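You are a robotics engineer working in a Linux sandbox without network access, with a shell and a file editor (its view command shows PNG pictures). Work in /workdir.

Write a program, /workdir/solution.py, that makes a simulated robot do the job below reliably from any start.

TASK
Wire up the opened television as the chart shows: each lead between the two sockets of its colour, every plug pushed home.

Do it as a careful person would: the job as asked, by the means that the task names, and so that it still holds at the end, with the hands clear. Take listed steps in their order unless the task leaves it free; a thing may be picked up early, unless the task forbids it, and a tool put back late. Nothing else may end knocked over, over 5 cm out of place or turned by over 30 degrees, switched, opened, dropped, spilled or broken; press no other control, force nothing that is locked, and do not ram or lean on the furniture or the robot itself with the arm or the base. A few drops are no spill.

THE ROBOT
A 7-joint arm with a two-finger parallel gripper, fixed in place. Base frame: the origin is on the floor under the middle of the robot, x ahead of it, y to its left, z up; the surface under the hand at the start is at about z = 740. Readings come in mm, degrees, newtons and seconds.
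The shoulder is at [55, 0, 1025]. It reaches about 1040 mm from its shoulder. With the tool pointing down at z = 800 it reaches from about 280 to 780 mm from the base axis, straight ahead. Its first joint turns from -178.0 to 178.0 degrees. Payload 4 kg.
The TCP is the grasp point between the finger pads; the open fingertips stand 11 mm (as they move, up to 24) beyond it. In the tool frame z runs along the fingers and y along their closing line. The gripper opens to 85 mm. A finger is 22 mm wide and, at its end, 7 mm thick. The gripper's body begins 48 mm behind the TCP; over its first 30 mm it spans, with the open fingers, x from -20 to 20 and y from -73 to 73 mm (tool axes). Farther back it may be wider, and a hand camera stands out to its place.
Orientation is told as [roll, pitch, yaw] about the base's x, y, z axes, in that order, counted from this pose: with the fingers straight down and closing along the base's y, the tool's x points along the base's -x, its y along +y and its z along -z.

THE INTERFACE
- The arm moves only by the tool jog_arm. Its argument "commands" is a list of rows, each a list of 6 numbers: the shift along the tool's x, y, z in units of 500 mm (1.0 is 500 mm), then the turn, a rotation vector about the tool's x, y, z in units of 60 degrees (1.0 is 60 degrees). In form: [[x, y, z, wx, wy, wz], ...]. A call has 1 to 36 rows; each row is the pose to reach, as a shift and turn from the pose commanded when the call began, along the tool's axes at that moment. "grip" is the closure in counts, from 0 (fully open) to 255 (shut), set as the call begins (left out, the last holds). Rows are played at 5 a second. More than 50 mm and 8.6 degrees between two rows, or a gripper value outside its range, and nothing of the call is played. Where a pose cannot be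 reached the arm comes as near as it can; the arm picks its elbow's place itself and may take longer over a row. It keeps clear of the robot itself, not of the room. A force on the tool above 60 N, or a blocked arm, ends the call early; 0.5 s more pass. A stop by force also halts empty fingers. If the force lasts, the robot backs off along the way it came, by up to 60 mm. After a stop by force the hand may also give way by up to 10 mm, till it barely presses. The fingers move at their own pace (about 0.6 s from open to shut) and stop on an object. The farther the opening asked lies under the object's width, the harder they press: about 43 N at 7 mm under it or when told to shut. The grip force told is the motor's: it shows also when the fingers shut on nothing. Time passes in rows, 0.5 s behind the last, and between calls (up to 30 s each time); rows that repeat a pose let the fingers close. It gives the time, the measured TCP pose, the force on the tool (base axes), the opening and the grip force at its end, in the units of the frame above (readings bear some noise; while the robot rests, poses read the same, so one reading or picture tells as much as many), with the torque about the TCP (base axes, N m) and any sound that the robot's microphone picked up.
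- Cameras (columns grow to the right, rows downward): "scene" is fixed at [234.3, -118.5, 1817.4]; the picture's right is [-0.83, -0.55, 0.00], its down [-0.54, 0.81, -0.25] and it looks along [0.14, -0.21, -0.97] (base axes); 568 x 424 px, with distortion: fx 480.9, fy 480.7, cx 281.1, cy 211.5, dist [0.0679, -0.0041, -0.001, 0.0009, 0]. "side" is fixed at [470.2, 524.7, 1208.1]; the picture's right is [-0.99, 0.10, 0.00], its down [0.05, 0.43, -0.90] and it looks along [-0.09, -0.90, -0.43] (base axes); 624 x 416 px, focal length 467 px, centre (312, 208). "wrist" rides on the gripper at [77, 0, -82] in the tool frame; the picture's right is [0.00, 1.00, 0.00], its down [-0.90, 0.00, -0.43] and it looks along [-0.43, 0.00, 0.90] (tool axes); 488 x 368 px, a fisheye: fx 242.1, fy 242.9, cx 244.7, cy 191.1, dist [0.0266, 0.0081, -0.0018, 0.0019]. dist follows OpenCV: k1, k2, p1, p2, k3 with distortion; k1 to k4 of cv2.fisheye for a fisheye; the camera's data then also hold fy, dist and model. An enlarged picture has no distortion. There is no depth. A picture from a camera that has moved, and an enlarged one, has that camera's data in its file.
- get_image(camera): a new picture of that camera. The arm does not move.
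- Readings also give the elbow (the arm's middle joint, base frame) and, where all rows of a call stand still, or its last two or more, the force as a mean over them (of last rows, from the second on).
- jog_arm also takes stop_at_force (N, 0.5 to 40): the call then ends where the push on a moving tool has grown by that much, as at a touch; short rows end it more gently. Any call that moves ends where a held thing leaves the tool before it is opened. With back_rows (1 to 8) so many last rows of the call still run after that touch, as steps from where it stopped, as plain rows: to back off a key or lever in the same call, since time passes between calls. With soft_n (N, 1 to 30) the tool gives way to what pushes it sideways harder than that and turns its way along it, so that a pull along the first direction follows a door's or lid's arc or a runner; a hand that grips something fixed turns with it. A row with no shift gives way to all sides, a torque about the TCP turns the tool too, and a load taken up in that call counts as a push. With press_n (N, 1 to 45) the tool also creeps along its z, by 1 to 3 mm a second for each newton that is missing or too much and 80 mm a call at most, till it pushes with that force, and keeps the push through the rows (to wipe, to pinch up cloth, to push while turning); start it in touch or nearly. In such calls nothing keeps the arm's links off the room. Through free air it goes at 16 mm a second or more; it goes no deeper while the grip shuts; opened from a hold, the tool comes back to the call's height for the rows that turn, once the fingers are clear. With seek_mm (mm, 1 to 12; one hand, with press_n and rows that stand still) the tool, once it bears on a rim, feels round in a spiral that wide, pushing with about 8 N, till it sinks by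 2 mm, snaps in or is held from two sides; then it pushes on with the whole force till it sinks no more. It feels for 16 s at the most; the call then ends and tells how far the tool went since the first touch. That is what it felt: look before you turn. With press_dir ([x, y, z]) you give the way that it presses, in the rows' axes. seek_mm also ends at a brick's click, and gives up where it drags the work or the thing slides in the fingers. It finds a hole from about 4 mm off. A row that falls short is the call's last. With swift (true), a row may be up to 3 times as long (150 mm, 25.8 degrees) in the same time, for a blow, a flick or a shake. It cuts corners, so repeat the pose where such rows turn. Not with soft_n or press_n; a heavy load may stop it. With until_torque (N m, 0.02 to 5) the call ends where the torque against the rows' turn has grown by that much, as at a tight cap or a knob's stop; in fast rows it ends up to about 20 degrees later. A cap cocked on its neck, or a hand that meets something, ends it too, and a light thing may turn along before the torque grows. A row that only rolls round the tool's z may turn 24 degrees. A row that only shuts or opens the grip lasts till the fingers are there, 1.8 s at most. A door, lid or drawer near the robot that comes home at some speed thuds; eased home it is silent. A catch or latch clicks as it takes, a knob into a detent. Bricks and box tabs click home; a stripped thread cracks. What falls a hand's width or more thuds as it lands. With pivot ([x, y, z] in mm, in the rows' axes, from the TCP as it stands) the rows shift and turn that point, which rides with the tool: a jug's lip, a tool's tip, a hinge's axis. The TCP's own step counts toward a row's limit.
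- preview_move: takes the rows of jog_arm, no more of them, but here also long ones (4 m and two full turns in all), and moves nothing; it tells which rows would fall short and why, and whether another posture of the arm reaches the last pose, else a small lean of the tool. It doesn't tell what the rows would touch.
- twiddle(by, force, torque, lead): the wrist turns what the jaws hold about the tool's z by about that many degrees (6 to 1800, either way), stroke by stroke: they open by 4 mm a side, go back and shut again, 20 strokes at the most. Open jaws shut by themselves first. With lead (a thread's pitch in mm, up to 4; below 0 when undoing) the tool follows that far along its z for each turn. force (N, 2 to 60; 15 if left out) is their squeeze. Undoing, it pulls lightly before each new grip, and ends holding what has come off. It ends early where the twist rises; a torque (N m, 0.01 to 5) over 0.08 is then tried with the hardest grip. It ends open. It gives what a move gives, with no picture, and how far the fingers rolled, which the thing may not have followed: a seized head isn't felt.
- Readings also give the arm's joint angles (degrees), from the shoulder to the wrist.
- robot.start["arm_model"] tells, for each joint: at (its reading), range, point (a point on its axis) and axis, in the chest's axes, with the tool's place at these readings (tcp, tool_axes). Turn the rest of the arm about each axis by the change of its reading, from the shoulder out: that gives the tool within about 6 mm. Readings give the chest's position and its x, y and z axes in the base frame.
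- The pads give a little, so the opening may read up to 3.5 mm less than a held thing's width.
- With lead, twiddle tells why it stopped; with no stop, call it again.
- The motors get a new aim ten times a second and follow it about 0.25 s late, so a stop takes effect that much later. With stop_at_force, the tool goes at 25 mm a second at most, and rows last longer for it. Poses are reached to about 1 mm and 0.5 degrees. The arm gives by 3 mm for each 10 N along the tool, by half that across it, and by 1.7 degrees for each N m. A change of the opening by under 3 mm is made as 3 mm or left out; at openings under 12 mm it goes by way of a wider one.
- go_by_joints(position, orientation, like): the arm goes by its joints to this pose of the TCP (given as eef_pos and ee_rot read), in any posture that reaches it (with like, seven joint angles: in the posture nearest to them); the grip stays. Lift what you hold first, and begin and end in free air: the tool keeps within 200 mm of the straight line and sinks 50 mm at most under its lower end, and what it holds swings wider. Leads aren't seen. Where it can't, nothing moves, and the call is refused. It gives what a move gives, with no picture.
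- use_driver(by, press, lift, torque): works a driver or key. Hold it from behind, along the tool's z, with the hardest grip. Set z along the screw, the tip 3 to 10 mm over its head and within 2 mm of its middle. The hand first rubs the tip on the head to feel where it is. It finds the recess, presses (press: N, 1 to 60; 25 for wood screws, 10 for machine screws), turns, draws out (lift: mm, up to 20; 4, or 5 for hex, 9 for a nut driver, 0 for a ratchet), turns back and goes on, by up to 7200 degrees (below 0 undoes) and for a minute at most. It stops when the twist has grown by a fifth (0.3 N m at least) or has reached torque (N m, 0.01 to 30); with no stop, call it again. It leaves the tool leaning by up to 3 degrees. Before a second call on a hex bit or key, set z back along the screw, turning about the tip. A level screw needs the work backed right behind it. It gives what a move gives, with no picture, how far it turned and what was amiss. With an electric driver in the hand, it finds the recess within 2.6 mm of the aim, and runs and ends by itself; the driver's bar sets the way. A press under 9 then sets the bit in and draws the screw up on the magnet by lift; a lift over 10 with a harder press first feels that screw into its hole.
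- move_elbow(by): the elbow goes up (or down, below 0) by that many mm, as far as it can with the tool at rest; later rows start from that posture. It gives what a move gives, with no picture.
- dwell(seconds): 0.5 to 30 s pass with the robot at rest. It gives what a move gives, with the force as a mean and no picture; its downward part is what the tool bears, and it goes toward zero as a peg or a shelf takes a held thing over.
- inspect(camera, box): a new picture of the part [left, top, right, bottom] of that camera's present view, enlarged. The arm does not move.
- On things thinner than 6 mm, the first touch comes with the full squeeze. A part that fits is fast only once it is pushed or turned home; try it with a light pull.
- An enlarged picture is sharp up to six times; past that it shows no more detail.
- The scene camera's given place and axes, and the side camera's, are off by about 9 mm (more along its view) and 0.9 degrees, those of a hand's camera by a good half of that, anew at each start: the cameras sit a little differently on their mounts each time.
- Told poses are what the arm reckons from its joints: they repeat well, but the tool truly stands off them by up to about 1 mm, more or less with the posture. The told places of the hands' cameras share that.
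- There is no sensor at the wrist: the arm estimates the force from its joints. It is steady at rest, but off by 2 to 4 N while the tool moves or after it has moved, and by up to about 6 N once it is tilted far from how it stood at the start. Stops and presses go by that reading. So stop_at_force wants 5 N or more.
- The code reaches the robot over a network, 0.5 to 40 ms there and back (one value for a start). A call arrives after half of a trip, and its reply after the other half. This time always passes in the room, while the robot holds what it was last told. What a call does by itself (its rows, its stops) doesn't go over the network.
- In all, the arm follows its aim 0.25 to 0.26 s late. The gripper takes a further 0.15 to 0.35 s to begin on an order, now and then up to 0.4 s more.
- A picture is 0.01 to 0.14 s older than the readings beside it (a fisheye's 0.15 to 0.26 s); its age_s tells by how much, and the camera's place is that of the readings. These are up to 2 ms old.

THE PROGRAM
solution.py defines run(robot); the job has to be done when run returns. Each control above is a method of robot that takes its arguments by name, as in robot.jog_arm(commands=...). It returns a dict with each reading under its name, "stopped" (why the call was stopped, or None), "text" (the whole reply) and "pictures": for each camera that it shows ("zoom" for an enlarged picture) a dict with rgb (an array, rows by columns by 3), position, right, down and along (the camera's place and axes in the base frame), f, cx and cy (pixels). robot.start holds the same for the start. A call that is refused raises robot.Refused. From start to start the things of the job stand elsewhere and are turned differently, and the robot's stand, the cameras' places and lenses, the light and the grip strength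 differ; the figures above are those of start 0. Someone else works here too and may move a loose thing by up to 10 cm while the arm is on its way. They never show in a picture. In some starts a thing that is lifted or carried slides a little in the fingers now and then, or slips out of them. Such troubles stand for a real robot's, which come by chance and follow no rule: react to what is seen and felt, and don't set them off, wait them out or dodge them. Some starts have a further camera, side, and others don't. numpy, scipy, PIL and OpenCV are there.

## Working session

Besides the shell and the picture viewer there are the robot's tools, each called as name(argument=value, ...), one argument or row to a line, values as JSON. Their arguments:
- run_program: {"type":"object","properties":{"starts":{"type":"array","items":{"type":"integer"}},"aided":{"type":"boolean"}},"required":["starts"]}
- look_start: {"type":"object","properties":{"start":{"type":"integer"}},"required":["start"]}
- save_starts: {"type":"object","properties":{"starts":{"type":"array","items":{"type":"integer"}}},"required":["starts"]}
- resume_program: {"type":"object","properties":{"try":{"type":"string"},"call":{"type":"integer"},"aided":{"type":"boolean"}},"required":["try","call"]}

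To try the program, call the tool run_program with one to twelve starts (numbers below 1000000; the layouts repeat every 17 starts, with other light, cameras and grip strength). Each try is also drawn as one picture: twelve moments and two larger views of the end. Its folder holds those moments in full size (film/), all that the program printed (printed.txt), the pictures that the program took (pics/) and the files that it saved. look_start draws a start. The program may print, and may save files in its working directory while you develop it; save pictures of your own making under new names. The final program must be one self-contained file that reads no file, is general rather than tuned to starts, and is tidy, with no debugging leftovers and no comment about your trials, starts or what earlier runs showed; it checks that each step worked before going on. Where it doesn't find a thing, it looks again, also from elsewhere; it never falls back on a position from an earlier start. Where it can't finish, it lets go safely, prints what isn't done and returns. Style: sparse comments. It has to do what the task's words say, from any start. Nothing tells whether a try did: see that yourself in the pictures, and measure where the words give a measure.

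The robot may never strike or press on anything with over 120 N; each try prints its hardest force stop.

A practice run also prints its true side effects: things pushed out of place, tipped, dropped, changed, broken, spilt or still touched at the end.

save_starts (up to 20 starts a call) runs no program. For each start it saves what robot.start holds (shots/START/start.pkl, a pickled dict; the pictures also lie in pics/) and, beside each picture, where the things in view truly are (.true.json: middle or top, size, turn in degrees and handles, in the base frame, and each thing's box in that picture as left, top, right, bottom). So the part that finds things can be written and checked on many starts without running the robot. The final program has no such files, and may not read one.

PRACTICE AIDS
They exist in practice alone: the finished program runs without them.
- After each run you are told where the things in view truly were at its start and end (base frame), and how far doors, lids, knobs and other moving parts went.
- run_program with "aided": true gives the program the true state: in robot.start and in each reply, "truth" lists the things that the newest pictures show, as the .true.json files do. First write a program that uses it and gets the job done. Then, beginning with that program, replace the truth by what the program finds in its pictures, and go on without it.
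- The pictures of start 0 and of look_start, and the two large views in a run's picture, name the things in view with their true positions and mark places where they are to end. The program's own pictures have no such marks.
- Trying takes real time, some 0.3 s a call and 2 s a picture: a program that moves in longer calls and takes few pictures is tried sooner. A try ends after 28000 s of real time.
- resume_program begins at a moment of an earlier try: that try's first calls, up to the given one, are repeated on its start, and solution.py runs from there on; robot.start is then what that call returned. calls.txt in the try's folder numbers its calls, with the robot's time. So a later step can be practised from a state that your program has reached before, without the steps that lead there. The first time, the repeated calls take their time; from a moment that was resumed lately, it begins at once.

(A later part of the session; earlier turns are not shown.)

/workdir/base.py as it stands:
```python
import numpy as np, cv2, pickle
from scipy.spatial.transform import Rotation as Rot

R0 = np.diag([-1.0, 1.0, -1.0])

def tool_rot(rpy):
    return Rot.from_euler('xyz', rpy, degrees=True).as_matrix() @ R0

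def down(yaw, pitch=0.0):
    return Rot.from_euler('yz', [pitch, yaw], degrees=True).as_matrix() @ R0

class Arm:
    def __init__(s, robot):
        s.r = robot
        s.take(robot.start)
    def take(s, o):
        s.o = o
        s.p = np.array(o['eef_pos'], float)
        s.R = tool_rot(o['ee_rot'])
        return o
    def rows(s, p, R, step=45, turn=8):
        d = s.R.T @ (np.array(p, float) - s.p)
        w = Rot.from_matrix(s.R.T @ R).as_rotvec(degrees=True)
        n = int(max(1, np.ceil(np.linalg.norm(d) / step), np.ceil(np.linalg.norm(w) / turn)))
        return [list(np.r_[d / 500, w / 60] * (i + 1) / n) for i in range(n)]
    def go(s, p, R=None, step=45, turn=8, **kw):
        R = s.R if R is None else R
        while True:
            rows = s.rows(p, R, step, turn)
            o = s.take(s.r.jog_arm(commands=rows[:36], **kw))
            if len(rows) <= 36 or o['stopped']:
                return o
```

run_program(
  starts=[3],
  aided=true,
)

```text
start 3: the program ran to its end; ended at 17 s after 22 calls; force stops 0; side effects: none; picture: runs/003_start3/film.png
truly, at the start (base frame, mm): red lead middle [362.0, 283.0, 744.0]; red plug middle [252.0, 288.0, 746.0], turned 86.0 degrees; red plug middle [473.0, 279.0, 747.0], turned -91.0 degrees; green lead middle [428.0, 281.0, 743.0]; green plug middle [325.0, 322.0, 746.0], turned 68.0 degrees; green plug middle [530.0, 239.0, 746.0], turned -111.0 degrees; orange lead middle [364.0, 366.0, 744.0]; orange plug middle [257.0, 339.0, 746.0], turned 104.0 degrees; orange plug middle [471.0, 392.0, 747.0], turned -76.0 degrees; purple lead middle [433.0, 384.0, 743.0]; purple plug middle [333.0, 432.0, 746.0], turned 65.0 degrees; purple plug middle [532.0, 337.0, 746.0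], turned -115.0 degrees; yellow lead middle [399.0, -284.0, 743.0]; yellow plug middle [289.0, -289.0, 746.0], turned 93.0 degrees; yellow plug middle [510.0, -279.0, 746.0], turned -87.0 degrees; blue lead middle [511.0, -293.0, 743.0]
truly, at the end (base frame, mm): red lead middle [362.0, 283.0, 744.0]; red plug middle [252.0, 288.0, 746.0], turned 86.0 degrees; red plug middle [473.0, 279.0, 747.0], turned -91.0 degrees; green lead middle [428.0, 281.0, 743.0]; green plug middle [325.0, 322.0, 746.0], turned 68.0 degrees; green plug middle [530.0, 239.0, 746.0], turned -111.0 degrees; orange lead middle [364.0, 366.0, 744.0]; orange plug middle [257.0, 339.0, 746.0], turned 104.0 degrees; orange plug middle [471.0, 392.0, 747.0], turned -76.0 degrees; purple lead middle [433.0, 384.0, 743.0]; purple plug middle [333.0, 432.0, 746.0], turned 65.0 degrees; purple plug middle [532.0, 337.0, 746.0], turned -115.0 degrees; yellow lead middle [399.0, -284.0, 743.0]; yellow plug middle [289.0, -289.0, 746.0], turned 93.0 degrees; yellow plug middle [510.0, -279.0, 746.0], turned -87.0 degrees; blue lead middle [511.0, -293.0, 743.0]
88, 3)}}
[{'name': 'red lead', 'centre': [362.0, 283.0, 744.0], 'corners': [[269.0, 287.0, 746.0], [269.0, 287.0, 746.0], [455.0, 280.0, 747.0], [455.0, 280.0, 747.0]], 'top_z': 747.0}, {'name': 'red plug', 'centre': [252.0, 288.0, 746.0], 'size': [20.0, 13.0, 27.0], 'yaw': 86.0, 'tilt': 90, 'foot_top_z': [740.0, 753.0]}, {'name': 'red plug', 'centre': [473.0, 279.0, 747.0], 'size': [20.0, 13.0, 27.0], 'yaw': -91.0, 'tilt': 88, 'foot_top_z': [740.0, 754.0]}, {'name': 'green lead', 'centre': [428.0, 281.0, 743.0], 'corners': [[341.0, 315.0, 746.0], [341.0, 315.0, 746.0], [514.0, 245.0, 746.0], [514.0, 245.0, 746.0]], 'top_z': 746.0}, {'name':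 'green plug', 'centre': [325.0, 322.0, 746.0], 'size': [13.0, 13.0, 27.0], 'yaw': 68.0, 'tilt': 90, 'foot_top_z': [740.0, 753.0]}, {'name': 'green plug', 'centre': [530.0, 239.0, 746.0], 'size': [13.0, 13.0, 27.0], 'yaw': -111.0, 'tilt': 90, 'foot_top_z': [740.0, 753.0]}, {'name': 'orange lead', 'centre': [364.0, 366.0, 744.0], 'corners': [[454.0, 388.0, 747.0], [274.0, 343.0, 746.0], [274.0, 343.0, 746.0], [454.0, 388.0, 747.0]], 'top_z': 747.0}, {'name': 'orange plug', 'centre': [257.0, 339.0, 746.0], 'size': [16.0, 13.0, 27.0], 'yaw': 104.0, 'tilt': 90, 'foot_top_z': [740.0, 753.0]}, {'name': 'orange plug', 'centre': [471.0, 392.0, 747.0], 'size': [16.0, 13.0, 27.0], 'yaw': -76.0, 'tilt': 88, 'foot_top_z': [740.0, 754.0]}, {'name': 'purple lead', 'centre': [433.0, 384.0, 743.0], 'corners': [[349.0, 424.0, 746.0], [349.0, 424.0, 746.0], [517.0, 344.0, 746.0], [517.0, 344.0, 746.0]], 'top_z': 746.0}, {'name': 'purple plug', 'centre': [333.0, 432.0, 746.0], 'size': [16.0, 13.0, 27.0], 'yaw': 65.0, 'tilt': 90, 'foot_top_z': [740.0, 753.0]}, {'name': 'purple plug', 'centre': [532.0, 337.0, 746.0], 'size': [16.0, 13.0, 27.0], 'yaw': -115.0, 'tilt': 90, 'foot_top_z': [740.0, 753.0]}, {'name': 'yellow lead', 'centre': [399.0, -284.0, 743.0], 'corners': [[492.0, -280.0, 746.0], [306.0, -288.0, 746.0], [306.0, -288.0, 746.0], [492.0, -280.0, 746.0]], 'top_z': 746.0}, {'name': 'yellow plug', 'centre': [289.0, -289.0, 746.0], 'size': [16.0, 13.0, 27.0], 'yaw': 93.0, 'tilt': 90, 'foot_top_z': [740.0, 753.0]}, {'name': 'yellow plug', 'centre': [510.0, -279.0, 746.0], 'size': [16.0, 13.0, 27.0], 'yaw': -87.0, 'tilt': 90, 'foot_top_z': [740.0, 753.0]}, {'name': 'blue lead', 'centre': [511.0, -293.0, 743.0], 'corners': [[601.0, -269.0, 746.0], [421.0, -316.0, 746.0], [421.0, -316.0,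 746.0], [601.0, -269.0, 746.0]], 'top_z': 746.0}]
```

```bash
cd /workdir; ls runs/003_start3 runs/003_start3/pics; cat runs/003_start3/calls.txt | cut -c1-200; cut -c1-700 runs/003_start3/printed.txt | sed -n 2,60p
```

```text
runs/003_start3:
calls.txt
film
film.png
log.pkl
pics
printed.txt
solution.py

runs/003_start3/pics:
000_scene.json
000_scene.png
000_side.json
000_side.png
000_wrist.json
000_wrist.png
002_wrist.json
002_wrist.png
003_zoom.json
003_zoom.png
007_wrist.json
007_wrist.png
008_zoom.json
008_zoom.png
009_zoom.json
009_zoom.png
010_zoom.json
010_zoom.png
011_zoom.json
011_zoom.png
015_wrist.json
015_wrist.png
016_zoom.json
016_zoom.png
017_zoom.json
017_zoom.png
018_zoom.json
018_zoom.png
019_zoom.json
019_zoom.png
023_wrist.json
023_wrist.png
024_zoom.json
024_zoom.png
025_zoom.json
025_zoom.png
1 1.4 s jog_arm
2 1.4 s get_image
3 1.5 s inspect
4 2.4 s jog_arm
5 5.5 s jog_arm
6 5.5 s get_image
7 5.5 s inspect
8 5.5 s inspect
9 5.6 s inspect
10 5.6 s inspect
11 8.5 s jog_arm
12 11.4 s jog_arm
13 11.4 s get_image
14 11.4 s inspect
15 11.5 s inspect
16 11.5 s inspect
17 11.5 s inspect
18 14.4 s jog_arm
19 17.1 s jog_arm
20 17.1 s get_image
21 17.1 s inspect
22 17.1 s inspect
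clock: 1.4
eef_pos: [419.7, -0.0, 1000.0]
ee_rot: [0.0, 0.0, -0.1]
force: [-0.2, 0.6, -0.5]
ft_torque: [-0.06, -0.03, -0.03]
finger_gap: 85.3
grasp_force: 0.0
joint angles: [121.7, -45.6, 78.9, 105.9, 44.6, 86.5, 129.2]
elbow: [224.0, -246.3, 1323.8]
joints allow a turn about the tool's z of: [350.0, -70.0]
chest position: [-0.0, 0.1, 1024.7]
chest axes: [[1.0, 0.0, 0.0], [0.0, 1.0, 0.0], [0.0, 0.0, 1.0]] [] ['stopped', 'text', 'clock', 'eef_pos', 'ee_rot', 'force', 'ft_torque', 'finger_gap', 'grasp_force', 'joint angles', 'elbow', "joints allow a turn about the tool's z of", 'chest position', 'chest axes', 'truth', 'pictures']
taken
1.24 times; it has an f, cx and cy of its own {'zoom': {'position': array([ 3.4300e+02, -7.0000e-01,  1.0824e+03]), 'right': array([2.2e-03, 1.0e+00, 7.0e-04]), 'down': array([ 0.9027, -0.0023,  0.4303]), 'along': array([ 4.303e-01, -3.000e-04, -9.027e-01]), 'f': 301.4, 'cx': 245.3, 'cy': 356.8, 'age_s': 0.237, 'rgb': (488, 488, 3)}}
clock: 5.5
eef_pos: [388.9, 35.3, 861.5]
ee_rot: [0.0, 0.0, 88.3]
force: [0.6, -0.2, -1.6]
ft_torque: [0.27, -0.04, 0.27]
finger_gap: 85.3
grasp_force: 0.1
joint angles: [144.0, -91.2, 57.1, 124.6, 70.9, 117.4, 175.4]
elbow: [405.2, -239.8, 1021.1]
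joints allow a turn about the tool's z of: [360.0, 0.0]
chest position: [-0.0, 0.1, 1024.7]
chest axes: [[1.0, 0.0, 0.0], [0.0, 1.0, 0.0], [0.0, 0.0, 1.0]]
1.40 times; it has an f, cx and cy of its own {'zoom': {'position': array([387.1, -42. , 944.1]), 'right': array([-9.996e-01,  3.020e-02,  9.000e-04]), 'down': array([0.0277, 0.9025, 0.4297]), 'along': array([ 0.0122,  0.4295, -0.903 ]), 'f': 338.6, 'cx': 245.3, 'cy': 249.8, 'age_s': 0.23, 'rgb': (488, 488, 3)}}
3.94 times; it has an f, cx and cy of its own {'zoom': {'position': array([387.2, -41.9, 944.1]), 'right': array([-9.996e-01,  3.030e-02,  9.000e-04]), 'down': array([0.0277, 0.9027, 0.4294]), 'along': array([ 0.0123,  0.4292, -0.9032]), 'f': 952.8, 'cx': 246.8, 'cy': 269.1, 'age_s': 0.25, 'rgb': (488, 488, 3)}}
1.90 times; it has an f, cx and cy of its own {'zoom': {'position': array([387.2, -41.8, 944.2]), 'right': array([-9.996e-01,  3.050e-02,  8.000e-04]), 'down': array([0.0279, 0.9028, 0.429 ]), 'along': array([ 0.0124,  0.4289, -0.9033]), 'f': 459.8, 'cx': 457.2, 'cy': 181.8, 'age_s': 0.247, 'rgb': (488, 488, 3)}}
1.90 times; it has an f, cx and cy of its own {'zoom': {'position': array([387.2, -41.8, 944.2]), 'right': array([-9.996e-01,  3.060e-02,  8.000e-04]), 'down': array([0.0279, 0.9029, 0.429 ]), 'along': array([ 0.0124,  0.4288, -0.9034]), 'f': 458.9, 'cx': 29.2, 'cy': 181.8, 'age_s': 0.224, 'rgb': (488, 488, 3)}}
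clock: 11.4
eef_pos: [389.8, -35.5, 859.5]
ee_rot: [0.1, 0.2, -90.3]
force: [-0.9, 0.0, -0.4]
ft_torque: [0.07, -0.07, 0.17]
finger_gap: 85.3
grasp_force: 0.1
joint angles: [119.2, -52.8, 93.2, 124.9, 59.3, 67.2, 33.0]
elbow: [232.1, -283.1, 1284.1]
joints allow a turn about the tool's z of: [270.0, -160.0]
chest position: [-0.0, 0.1, 1024.7]
chest axes: [[1.0, 0.0, 0.0], [0.0, 1.0, 0.0], [0.0, 0.0, 1.0]]
1.40 times; it has an f, cx and cy of its own {'zoom': {'position': array([390.2,  40.5, 942.4]), 'right': array([ 1.0e+00, -5.7e-03,  4.0e-04]), 'down': array([-0.0053, -0.9046,  0.4262]), 'along': array([-0.0021, -0.4262, -0.9047]), 'f': 338.6, 'cx': 245.3, 'cy': 249.8, 'age_s': 0.245, 'rgb': (488, 488, 3)}}
3.94 times; it has an f, cx and cy of its own {'zoom': {'position': array([390.3,  40.4, 942.4]), 'right': array([ 1.0e+00, -5.6e-03,  4.0e-04]), 'down': array([-0.0052, -0.9046,  0.4262]), 'along': array([-0.0021, -0.4262, -0.9046]), 'f': 952.8, 'cx': 246.8, 'cy': 269.1, 'age_s': 0.231, 'rgb': (488, 488, 3)}}
1.90 times; it has an f, cx and cy of its own {'zoom': {'position': array([390.3,  40.4, 942.4]), 'right': array([ 1.0e+00, -5.4e-03,  3.0e-04]), 'down': array([-0.005 , -0.9046,  0.4263]), 'along': array([-0.002 , -0.4263, -0.9046]), 'f': 459.8, 'cx': 457.2, 'cy': 181.8, 'age_s': 0.228, 'rgb': (488, 488, 3)}}
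1.90 times; it has an f, cx and cy of its own {'zoom': {'position': array([390.2,  40.5, 942.5]), 'right': array([ 1.0e+00, -5.2e-03,  3.0e-04]), 'down': array([-0.0048, -0.9046,  0.4263]), 'along': array([-0.002 , -0.4263, -0.9046]), 'f': 458.9, 'cx': 29.2, 'cy': 181.8, 'age_s': 0.248, 'rgb': (488, 488, 3)}}
[{'name': 'red lead', 'centre': [362.0, 283.0, 744.0], 'corners': [[269.0, 287.0, 746.0], [269.0, 287.0, 746.0], [455.0, 280.0, 747.0], [455.0, 280.0, 747.0]], 'top_z': 747.0}, {'name': 'red plug', 'centre': [252.0, 288.0, 746.0], 'size': [20.0, 13.0, 27.0], 'yaw': 86.0, 'tilt': 90, 'foot_top_z': [740.0, 753.0]}, {'name': 'red plug', 'centre': [473.0, 279.0, 747.0], 'size': [20.0, 13.0, 27.0], 'yaw': -91.0, 'tilt': 88, 'foot_top_z': [740.0, 754.0]}, {'name': 'green lead', 'centre': [428.0, 281.0, 743.0], 'corners': [[341.0, 315.0, 746.0], [341.0, 315.0, 746.0], [514.0, 245.0, 746.0], [514.0, 245.0, 746.0]], 'top_z': 746.0}, {'name': 'green plug', 'centre': [325.0, 322.0, 746.0], 'size': [13.
```

```bash
cd /workdir; cat > mont.py <<'EOF'
import sys, cv2, numpy as np
def mont(ims, cols, out, size=None):
    ims=[cv2.imread(i) if isinstance(i,str) else i for i in ims]
    if size: ims=[cv2.resize(i,(size,int(i.shape[0]*size/i.shape[1])),interpolation=cv2.INTER_AREA if size<i.shape[1] else cv2.INTER_CUBIC) for i in ims]
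    h=max(i.shape[0] for i in ims); w=max(i.shape[1] for i in ims)
    rows=(len(ims)+cols-1)//cols
    M=np.zeros((rows*h,cols*w,3),np.uint8)
    for k,i in enumerate(ims):
        M[k//cols*h:k//cols*h+i.shape[0],k%cols*w:k%cols*w+i.shape[1]]=i
    cv2.imwrite(out,M)
if __name__=='__main__':
    mont(sys.argv[3:],int(sys.argv[1]),'v/m.png',int(sys.argv[2]))
EOF
cd runs/003_start3/pics; P=$PWD; cd /workdir; python3 mont.py 3 0 $P/003_zoom.png $P/008_zoom.png $P/009_zoom.png $P/016_zoom.png $P/024_zoom.png $P/025_zoom.png
```

```text
(no output)
```

View /workdir/v/m.png

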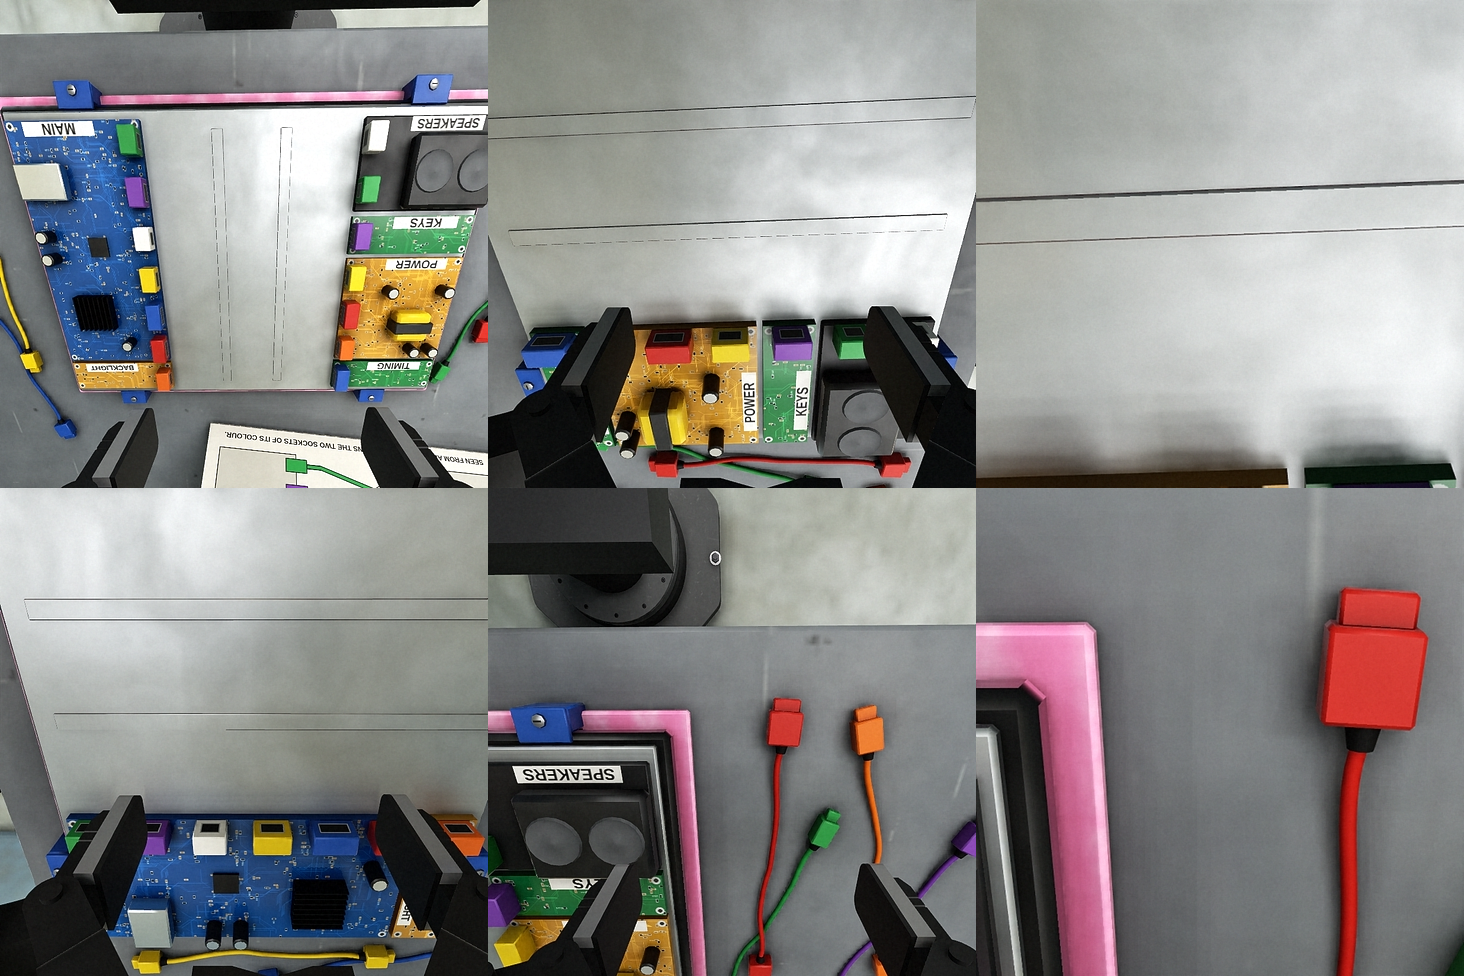

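```bash
cd /workdir; cat base.py > solution.py; cat >> solution.py <<'EOF'

def run(robot):
    a = Arm(robot)
    log=[]
    def shot(box):
        robot.dwell(seconds=0.8)
        o=a.take(robot.inspect(camera='wrist', box=box)) if 0 else robot.inspect(camera='wrist', box=box)
        log.append(o); return o
    def still():
        return a.take(robot.dwell(seconds=1.0))
    o=a.take(robot.go_by_joints(position=[400,0,1000], orientation=[0,0,180], like=[0,20,0,90,0,70,0])); print(o['text'])
    def view(target, yaw, pitch, dist, half, v0=191):
        R=down(yaw,pitch)
        along=R@np.array([-0.43,0,0.903])
        cam=np.array(target)-along*dist
        p=cam-R@np.array([77,0,-82])
        a.go([a.p[0],a.p[1],max(a.p[2],900)])
        a.go([p[0],p[1],max(p[2],900)],R)
        a.go(p,R); o=still()
        print(np.round(p),yaw,pitch,o['eef_pos'],o['ee_rot'],o['joint angles'])
        z=robot.inspect(camera='wrist', box=[244-half,v0-half,244+half,v0+half])
        z['pose']=(o['eef_pos'],o['ee_rot'],o['joint angles']); log.append(z)
    for yaw in (180,135,90):
        view([390,0,770],yaw,0,330,130)
    for x in (310,390,470):
        view([x,100,775],90,0,230,70,150)
    view([390,100,775],90,-25,200,40,150)
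    view([390,0,770],180,25,330,130)
    for yaw in (225,270):
        view([390,0,770],yaw,0,330,130)
    for x in (310,390,470):
        view([x,-100,775],270,0,230,70,150)
    view([390,-100,775],270,-25,200,40,150)
    view([390,-100,775],180,25,250,100)
    view([390,100,775],180,25,250,100)
    view([252,288,746],180,25,200,40)
    view([289,-289,746],180,25,200,40)
    view([289,-289,746],270,-20,200,40,150)
    pickle.dump(log,open('log.pkl','wb'))
EOF
```

```text
(no output)
```

run_program(
  starts=[3],
  aided=true,
)

```text
start 3: the program ran to its end; ended at 102 s after 96 calls; force stops 0; side effects: none; picture: runs/004_start3/film.png
truly, at the start (base frame, mm): red lead middle [362.0, 283.0, 744.0]; red plug middle [252.0, 288.0, 746.0], turned 86.0 degrees; red plug middle [473.0, 279.0, 747.0], turned -91.0 degrees; green lead middle [428.0, 281.0, 743.0]; green plug middle [325.0, 322.0, 746.0], turned 68.0 degrees; green plug middle [530.0, 239.0, 746.0], turned -111.0 degrees; orange lead middle [364.0, 366.0, 744.0]; orange plug middle [257.0, 339.0, 746.0], turned 104.0 degrees; orange plug middle [471.0, 392.0, 747.0], turned -76.0 degrees; purple lead middle [433.0, 384.0, 743.0]; purple plug middle [333.0, 432.0, 746.0], turned 65.0 degrees; purple plug middle [532.0, 337.0, 746.0], turned -115.0 degrees; yellow lead middle [399.0, -284.0, 743.0]; yellow plug middle [289.0, -289.0, 746.0], turned 93.0 degrees; yellow plug middle [510.0, -279.0, 746.0], turned -87.0 degrees; blue lead middle [511.0, -293.0, 743.0]
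truly, at the end (base frame, mm): red lead middle [362.0, 283.0, 744.0]; red plug middle [252.0, 288.0, 746.0], turned 86.0 degrees; red plug middle [473.0, 279.0, 747.0], turned -91.0 degrees; green lead middle [428.0, 281.0, 743.0]; green plug middle [325.0, 322.0, 746.0], turned 68.0 degrees; green plug middle [530.0, 239.0, 746.0], turned -111.0 degrees; orange lead middle [364.0, 366.0, 744.0]; orange plug middle [257.0, 339.0, 746.0], turned 104.0 degrees; orange plug middle [471.0, 392.0, 747.0], turned -76.0 degrees; purple lead middle [433.0, 384.0, 743.0]; purple plug middle [333.0, 432.0, 746.0], turned 65.0 degrees; purple plug middle [532.0, 337.0, 746.0], turned -115.0 degrees; yellow lead middle [399.0, -284.0, 743.0]; yellow plug middle [289.0, -289.0, 746.0], turned 93.0 degrees; yellow plug middle [510.0, -279.0, 746.0], turned -87.0 degrees; blue lead middle [511.0, -293.0, 743.0]
clock: 7.7
eef_pos: [400.1, 0.1, 1000.0]
ee_rot: [0.1, 0.1, 179.8]
force: [0.8, 1.4, -0.8]
ft_torque: [-0.03, 0.06, 0.3]
finger_gap: 85.3
grasp_force: 0.1
joint angles: [-9.4, 7.8, -10.5, 107.2, 1.7, 65.0, -1.9]
elbow: [115.0, -15.1, 1442.0]
chest position: [-0.0, 0.1, 1024.7]
chest axes: [[1.0, 0.0, 0.0], [0.0, 1.0, 0.0], [0.0, 0.0, 1.0]]
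[455.  -0. 986.] 180 0 [454.7, 0.6, 986.1] [-0.1, -0.1, -179.7] [-11.6, 16.2, -14.7, 99.7, 4.4, 64.8, -4.1]
[436. -46. 986.] 135 0 [436.4, -45.7, 985.7] [0.1, 0.3, 134.9] [-10.8, 13.4, -4.8, 102.9, 1.5, 63.6, -39.7]
[390. -65. 986.] 90 0 [389.7, -65.1, 985.6] [0.1, 0.0, 90.1] [-8.9, 7.9, 2.8, 109.8, -0.5, 62.3, -77.9]
[310.  78. 901.] 90 0 [309.9, 78.3, 900.9] [0.1, 0.0, 90.1] [9.5, 7.2, -8.3, 130.5, 1.5, 42.5, -108.7]
[390.  78. 901.] 90 0 [389.7, 78.5, 900.7] [-0.2, 0.3, 90.2] [8.6, 15.9, -6.1, 118.5, 2.9, 45.6, -106.3]
[470.  78. 901.] 90 0 [469.4, 78.0, 900.5] [0.1, -0.1, 89.7] [5.6, 24.6, -6.7, 104.6, 3.5, 51.0, -104.2]
[390.  50. 861.] 90 -25 [390.3, 50.5, 860.7] [0.1, -25.4, 90.0] [-32.3, 27.0, -23.9, 122.9, -23.0, 39.2, -60.9]
[358.   0. 993.] 180 25 [357.4, -0.3, 993.4] [-0.2, 24.6, 179.7] [-14.1, -14.2, -10.1, 134.0, -7.1, 35.6, 8.5]
[436.  46. 986.] 225 0 [435.7, 46.2, 986.3] [0.0, 0.1, -135.2] [-4.5, 13.9, -14.0, 102.6, 3.6, 63.9, 34.1]
[390.  65. 986.] 270 0 [389.9, 64.9, 986.0] [0.1, -0.2, -89.9] [-8.0, 9.1, -22.0, 109.2, 4.1, 62.4, 74.5]
[310. -78. 901.] 270 0 [309.1, -78.5, 900.4] [0.0, 0.1, -90.3] [-27.7, 7.3, -10.8, 130.6, 1.9, 42.4, 105.3]
[390. -78. 901.] 270 0 [390.0, -78.8, 901.2] [0.0, 0.1, -89.8] [-23.0, 16.3, -11.4, 118.2, 4.3, 45.9, 99.2]
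[470. -78. 901.] 270 0 [469.3, -78.5, 901.2] [0.2, 0.0, -89.9] [-19.2, 24.7, -11.2, 104.7, 5.9, 50.9, 95.4]
[390. -50. 861.] 270 -25 [390.2, -49.4, 860.3] [0.1, -24.9, -90.0] [18.3, 24.3, 6.1, 124.0, 33.3, 42.6, 50.5]
[ 357. -100.  918.] 180 25 [356.8, -100.4, 918.1] [0.2, 24.8, -179.6] [-12.9, -0.6, 18.3, 142.2, -37.1, 20.7, 64.6]
[357. 100. 918.] 180 25 [356.6, 99.6, 918.4] [-0.4, 24.8, 179.5] [-20.2, 1.6, -50.3, 140.5, 39.5, 21.0, -65.3]
[218. 288. 839.] 180 25 [219.0, 288.5, 839.4] [0.1, 24.9, -179.9] [52.5, 30.8, -42.0, 132.4, 67.8, 49.7, -148.2]
[ 255. -289.  839.] 180 25 [226.6, 172.5, 900.4] [-0.1, 25.3, 180.0] [16.9, 5.5, -63.7, 145.1, 51.0, 39.9, -122.6]
[ 289. -247.  836.] 270 -20 [227.3, 170.5, 901.0] [0.3, 25.0, -179.4] [6.8, 7.8, -74.8, 145.0, 52.6, 42.2, -123.7]
```

```bash
cd /workdir; cat runs/004*/printed.txt; python3 mont.py 5 390 runs/004*/pics/*zoom.png
```

```text
clock: 7.7
eef_pos: [400.1, 0.1, 1000.0]
ee_rot: [0.1, 0.1, 179.8]
force: [0.8, 1.4, -0.8]
ft_torque: [-0.03, 0.06, 0.3]
finger_gap: 85.3
grasp_force: 0.1
joint angles: [-9.4, 7.8, -10.5, 107.2, 1.7, 65.0, -1.9]
elbow: [115.0, -15.1, 1442.0]
chest position: [-0.0, 0.1, 1024.7]
chest axes: [[1.0, 0.0, 0.0], [0.0, 1.0, 0.0], [0.0, 0.0, 1.0]]
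[455.  -0. 986.] 180 0 [454.7, 0.6, 986.1] [-0.1, -0.1, -179.7] [-11.6, 16.2, -14.7, 99.7, 4.4, 64.8, -4.1]
[436. -46. 986.] 135 0 [436.4, -45.7, 985.7] [0.1, 0.3, 134.9] [-10.8, 13.4, -4.8, 102.9, 1.5, 63.6, -39.7]
[390. -65. 986.] 90 0 [389.7, -65.1, 985.6] [0.1, 0.0, 90.1] [-8.9, 7.9, 2.8, 109.8, -0.5, 62.3, -77.9]
[310.  78. 901.] 90 0 [309.9, 78.3, 900.9] [0.1, 0.0, 90.1] [9.5, 7.2, -8.3, 130.5, 1.5, 42.5, -108.7]
[390.  78. 901.] 90 0 [389.7, 78.5, 900.7] [-0.2, 0.3, 90.2] [8.6, 15.9, -6.1, 118.5, 2.9, 45.6, -106.3]
[470.  78. 901.] 90 0 [469.4, 78.0, 900.5] [0.1, -0.1, 89.7] [5.6, 24.6, -6.7, 104.6, 3.5, 51.0, -104.2]
[390.  50. 861.] 90 -25 [390.3, 50.5, 860.7] [0.1, -25.4, 90.0] [-32.3, 27.0, -23.9, 122.9, -23.0, 39.2, -60.9]
[358.   0. 993.] 180 25 [357.4, -0.3, 993.4] [-0.2, 24.6, 179.7] [-14.1, -14.2, -10.1, 134.0, -7.1, 35.6, 8.5]
[436.  46. 986.] 225 0 [435.7, 46.2, 986.3] [0.0, 0.1, -135.2] [-4.5, 13.9, -14.0, 102.6, 3.6, 63.9, 34.1]
[390.  65. 986.] 270 0 [389.9, 64.9, 986.0] [0.1, -0.2, -89.9] [-8.0, 9.1, -22.0, 109.2, 4.1, 62.4, 74.5]
[310. -78. 901.] 270 0 [309.1, -78.5, 900.4] [0.0, 0.1, -90.3] [-27.7, 7.3, -10.8, 130.6, 1.9, 42.4, 105.3]
[390. -78. 901.] 270 0 [390.0, -78.8, 901.2] [0.0, 0.1, -89.8] [-23.0, 16.3, -11.4, 118.2, 4.3, 45.9, 99.2]
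[470. -78. 901.] 270 0 [469.3, -78.5, 901.2] [0.2, 0.0, -89.9] [-19.2, 24.7, -11.2, 104.7, 5.9, 50.9, 95.4]
[390. -50. 861.] 270 -25 [390.2, -49.4, 860.3] [0.1, -24.9, -90.0] [18.3, 24.3, 6.1, 124.0, 33.3, 42.6, 50.5]
[ 357. -100.  918.] 180 25 [356.8, -100.4, 918.1] [0.2, 24.8, -179.6] [-12.9, -0.6, 18.3, 142.2, -37.1, 20.7, 64.6]
[357. 100. 918.] 180 25 [356.6, 99.6, 918.4] [-0.4, 24.8, 179.5] [-20.2, 1.6, -50.3, 140.5, 39.5, 21.0, -65.3]
[218. 288. 839.] 180 25 [219.0, 288.5, 839.4] [0.1, 24.9, -179.9] [52.5, 30.8, -42.0, 132.4, 67.8, 49.7, -148.2]
[ 255. -289.  839.] 180 25 [226.6, 172.5, 900.4] [-0.1, 25.3, 180.0] [16.9, 5.5, -63.7, 145.1, 51.0, 39.9, -122.6]
[ 289. -247.  836.] 270 -20 [227.3, 170.5, 901.0] [0.3, 25.0, -179.4] [6.8, 7.8, -74.8, 145.0, 52.6, 42.2, -123.7]
```

View /workdir/v/m.png

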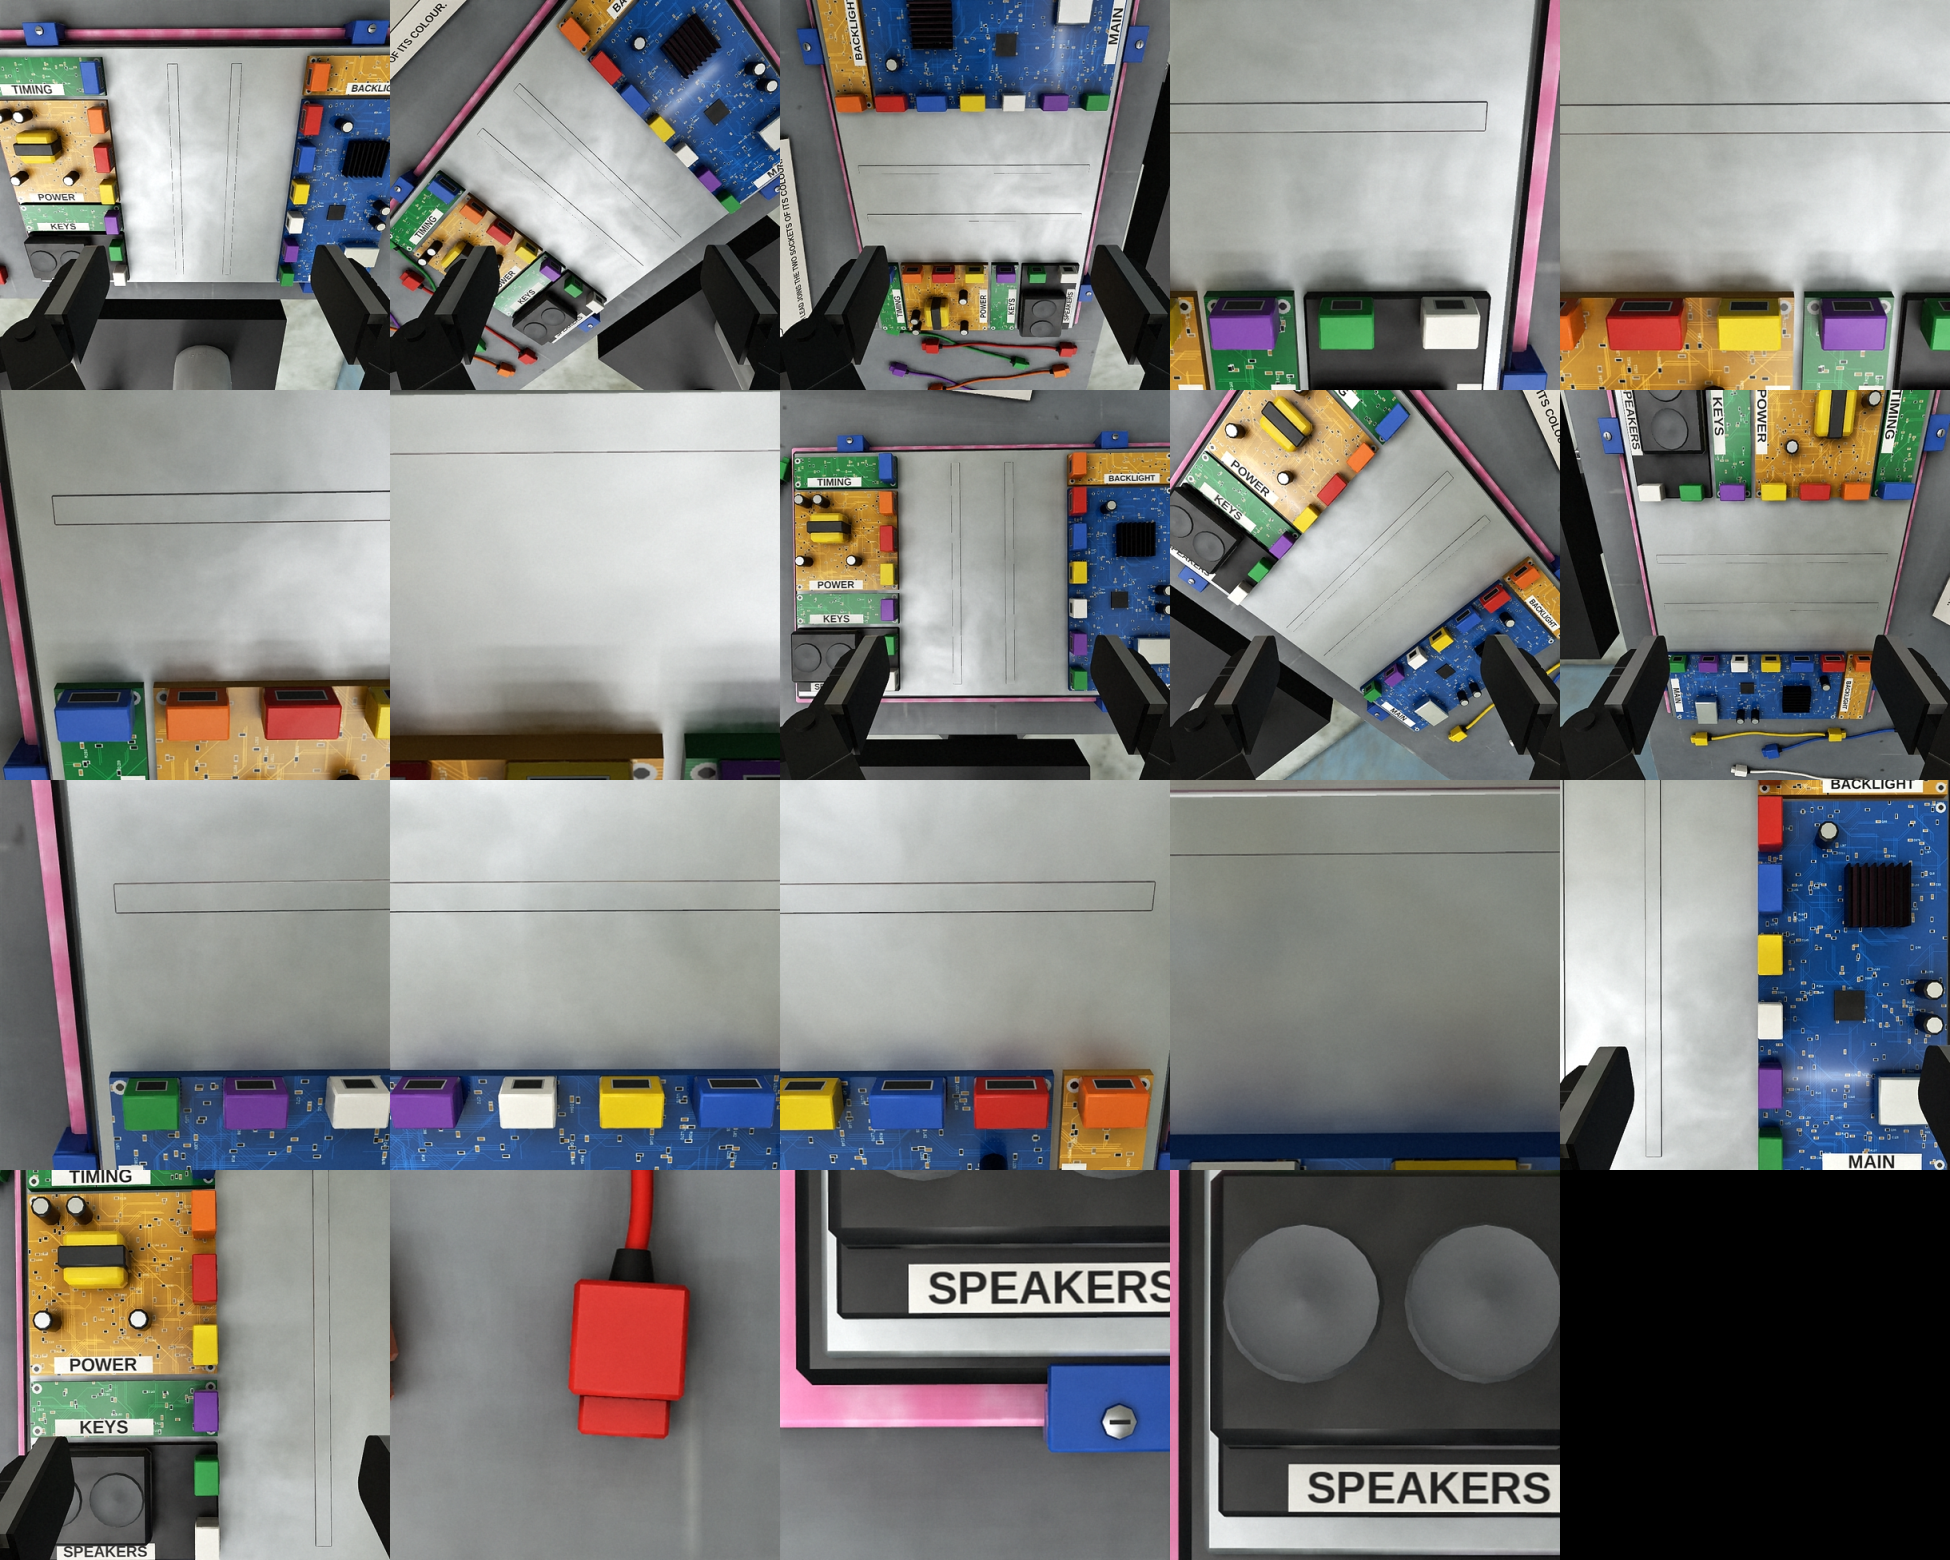

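```bash
cd /workdir; cat > calib0.py <<'EOF'
import pickle, numpy as np, cv2, glob, sys
from scipy.spatial.transform import Rotation as Rot
from scipy.optimize import least_squares
log=pickle.load(open(glob.glob('runs/004*/log.pkl')[0],'rb'))
P=[z['pictures']['zoom'] for z in log]
def cam(p,h):
    R=np.array([p['right'],p['down'],p['along']]).T
    u,_,v=np.linalg.svd(R); R=u@v
    return np.array(p['position'])+R@h[:3], R@Rot.from_rotvec(np.radians(h[3:6])).as_matrix()
def proj(p,h,X):
    C,R=cam(p,h); x=(X-C)@R
    return x[...,:2]/x[...,2:]*p['f']+[p['cx'],p['cy']]
def rays(p,h,uv):
    C,R=cam(p,h); d=np.c_[(uv-[p['cx'],p['cy']])/p['f'],np.ones(len(uv))]@R.T
    return C,d/np.linalg.norm(d,axis=1)[:,None]
def ortho(p,h,z,x0,x1,y0,y1,s):
    xs=np.arange(x1,x0,-1/s); ys=np.arange(y1,y0,-1/s)
    X=np.stack(np.broadcast_arrays(xs[:,None],ys[None,:],z),-1)
    uv=proj(p,h,X).astype(np.float32)
    return cv2.remap(p['rgb'],uv[...,0],uv[...,1],cv2.INTER_CUBIC),uv
if __name__=='__main__':
    sift=cv2.SIFT_create(contrastThreshold=0.02)
    F=[]
    for p in P[:16]:
        im,uv=ortho(p,np.zeros(6),772,230,560,-260,260,2.)
        k,d=sift.detectAndCompute(cv2.cvtColor(im,cv2.COLOR_RGB2GRAY),None)
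        pt=np.array([a.pt for a in k],np.float32)
        u=cv2.remap(uv,pt[None,:,0],pt[None,:,1],cv2.INTER_LINEAR)[0]
        F.append((pt/2,u,d))
    M=[]
    for i in range(16):
        for j in range(i):
            m=cv2.BFMatcher().knnMatch(F[i][2],F[j][2],k=2)
            g=[(a.queryIdx,a.trainIdx) for a,b in m if a.distance<0.7*b.distance and np.linalg.norm(F[i][0][a.queryIdx]-F[j][0][a.trainIdx])<25]
            if len(g)>8:
                g=np.array(g); M.append((i,j,F[i][1][g[:,0]],F[j][1][g[:,1]]))
    print([(i,j,len(a)) for i,j,a,b in M])
    def res(h):
        r=[]
        for i,j,a,b in M:
            C1,d1=rays(P[i],h,a); C2,d2=rays(P[j],h,b)
            n=np.cross(d1,d2); n/=np.linalg.norm(n,axis=1)[:,None]
            r.append(n@(C1-C2))
        return np.concatenate(r+[h[:3]/20,h[3:]/2])
    s=least_squares(res,np.zeros(6),loss='soft_l1',f_scale=0.3)
    s=least_squares(res,s.x,loss='cauchy',f_scale=0.3)
    print(s.x,np.median(abs(res(np.zeros(6)))),np.median(abs(s.fun)))
    np.save('h3.npy',s.x)
    zs=[]
    for i,j,a,b in M:
        C1,d1=rays(P[i],s.x,a); C2,d2=rays(P[j],s.x,b)
        n=np.cross(d1,d2); nn=np.linalg.norm(n,axis=1)
        t=np.einsum('ij,ij->i',np.cross(C2-C1,d2),n)/nn**2
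        X=C1+d1*t[:,None]; e=n@(C1-C2)/nn
        if np.median(nn)>0.25: print(i,j,len(a),'z %.1f e %.2f'%(np.median(X[:,2]),np.median(e)),end=' | ')
EOF
python3 calib0.py
```

```text
[(1, 0, 186), (2, 0, 177), (2, 1, 204), (4, 2, 10), (5, 1, 16), (7, 0, 372), (7, 1, 229), (7, 2, 299), (7, 4, 21), (8, 0, 249), (8, 1, 127), (8, 2, 99), (8, 4, 14), (8, 7, 260), (9, 0, 153), (9, 1, 93), (9, 2, 98), (9, 4, 13), (9, 7, 267), (9, 8, 278), (11, 7, 9), (12, 0, 9), (12, 1, 11), (12, 2, 11), (12, 7, 13), (12, 8, 13), (12, 11, 11), (14, 0, 20), (14, 1, 59), (14, 2, 91), (14, 7, 46), (14, 8, 43), (14, 9, 19), (14, 11, 10), (14, 12, 9), (15, 0, 76), (15, 1, 33), (15, 2, 45), (15, 4, 12), (15, 7, 134), (15, 8, 113), (15, 9, 171)]
[-4.46368215  1.65109075 -6.20006956  0.04561856 -0.47833496  0.26722405] 5.20107447733977 0.174515830889263
1 0 186 z 777.4 e -0.04 | 2 0 177 z 777.1 e 0.07 | 2 1 204 z 776.7 e -0.03 | 4 2 10 z 776.5 e 0.32 | 7 0 372 z 777.2 e -0.37 | 7 1 229 z 777.7 e -0.32 | 7 2 299 z 777.9 e 0.13 | 8 0 249 z 777.6 e 0.05 | 8 1 127 z 777.5 e 0.06 | 8 2 99 z 777.2 e 0.22 | 8 4 14 z 777.3 e 0.12 | 8 7 260 z 776.6 e -0.16 | 9 0 153 z 777.5 e -0.25 | 9 1 93 z 777.6 e -0.17 | 9 2 98 z 777.5 e 0.08 | 9 4 13 z 777.4 e 0.05 | 9 7 267 z 776.9 e -0.01 | 9 8 278 z 777.2 e -0.15 | 12 0 9 z 779.0 e -0.11 | 12 1 11 z 777.9 e 0.17 | 12 2 11 z 777.2 e 0.52 | 12 11 11 z 776.9 e 0.11 | 14 0 20 z 777.1 e 0.09 | 14 1 59 z 776.8 e -0.07 | 14 8 43 z 777.0 e 0.11 | 14 9 19 z 777.7 e -0.07 | 14 11 10 z 777.3 e 0.45 | 14 12 9 z 776.9 e 0.55 | 15 0 76 z 777.4 e -0.38 | 15 1 33 z 777.8 e -0.21 | 15 2 45 z 777.7 e -0.00 | 15 4 12 z 777.5 e -0.02 | 15 8 113 z 776.8 e -0.06 | 
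```

```bash
cd /workdir; cat > t1.py <<'EOF'
from calib0 import *
from mont import mont
h=np.load('h3.npy')
a=cv2.resize(P[4]['rgb'][340:450,20:300,::-1],None,fx=5,fy=5,interpolation=cv2.INTER_CUBIC)
b=cv2.resize(P[11]['rgb'][340:450,100:380,::-1],None,fx=5,fy=5,interpolation=cv2.INTER_CUBIC)
mont([a,b],1,'v/m.png')
EOF
python3 t1.py
```

```text
(no output)
```

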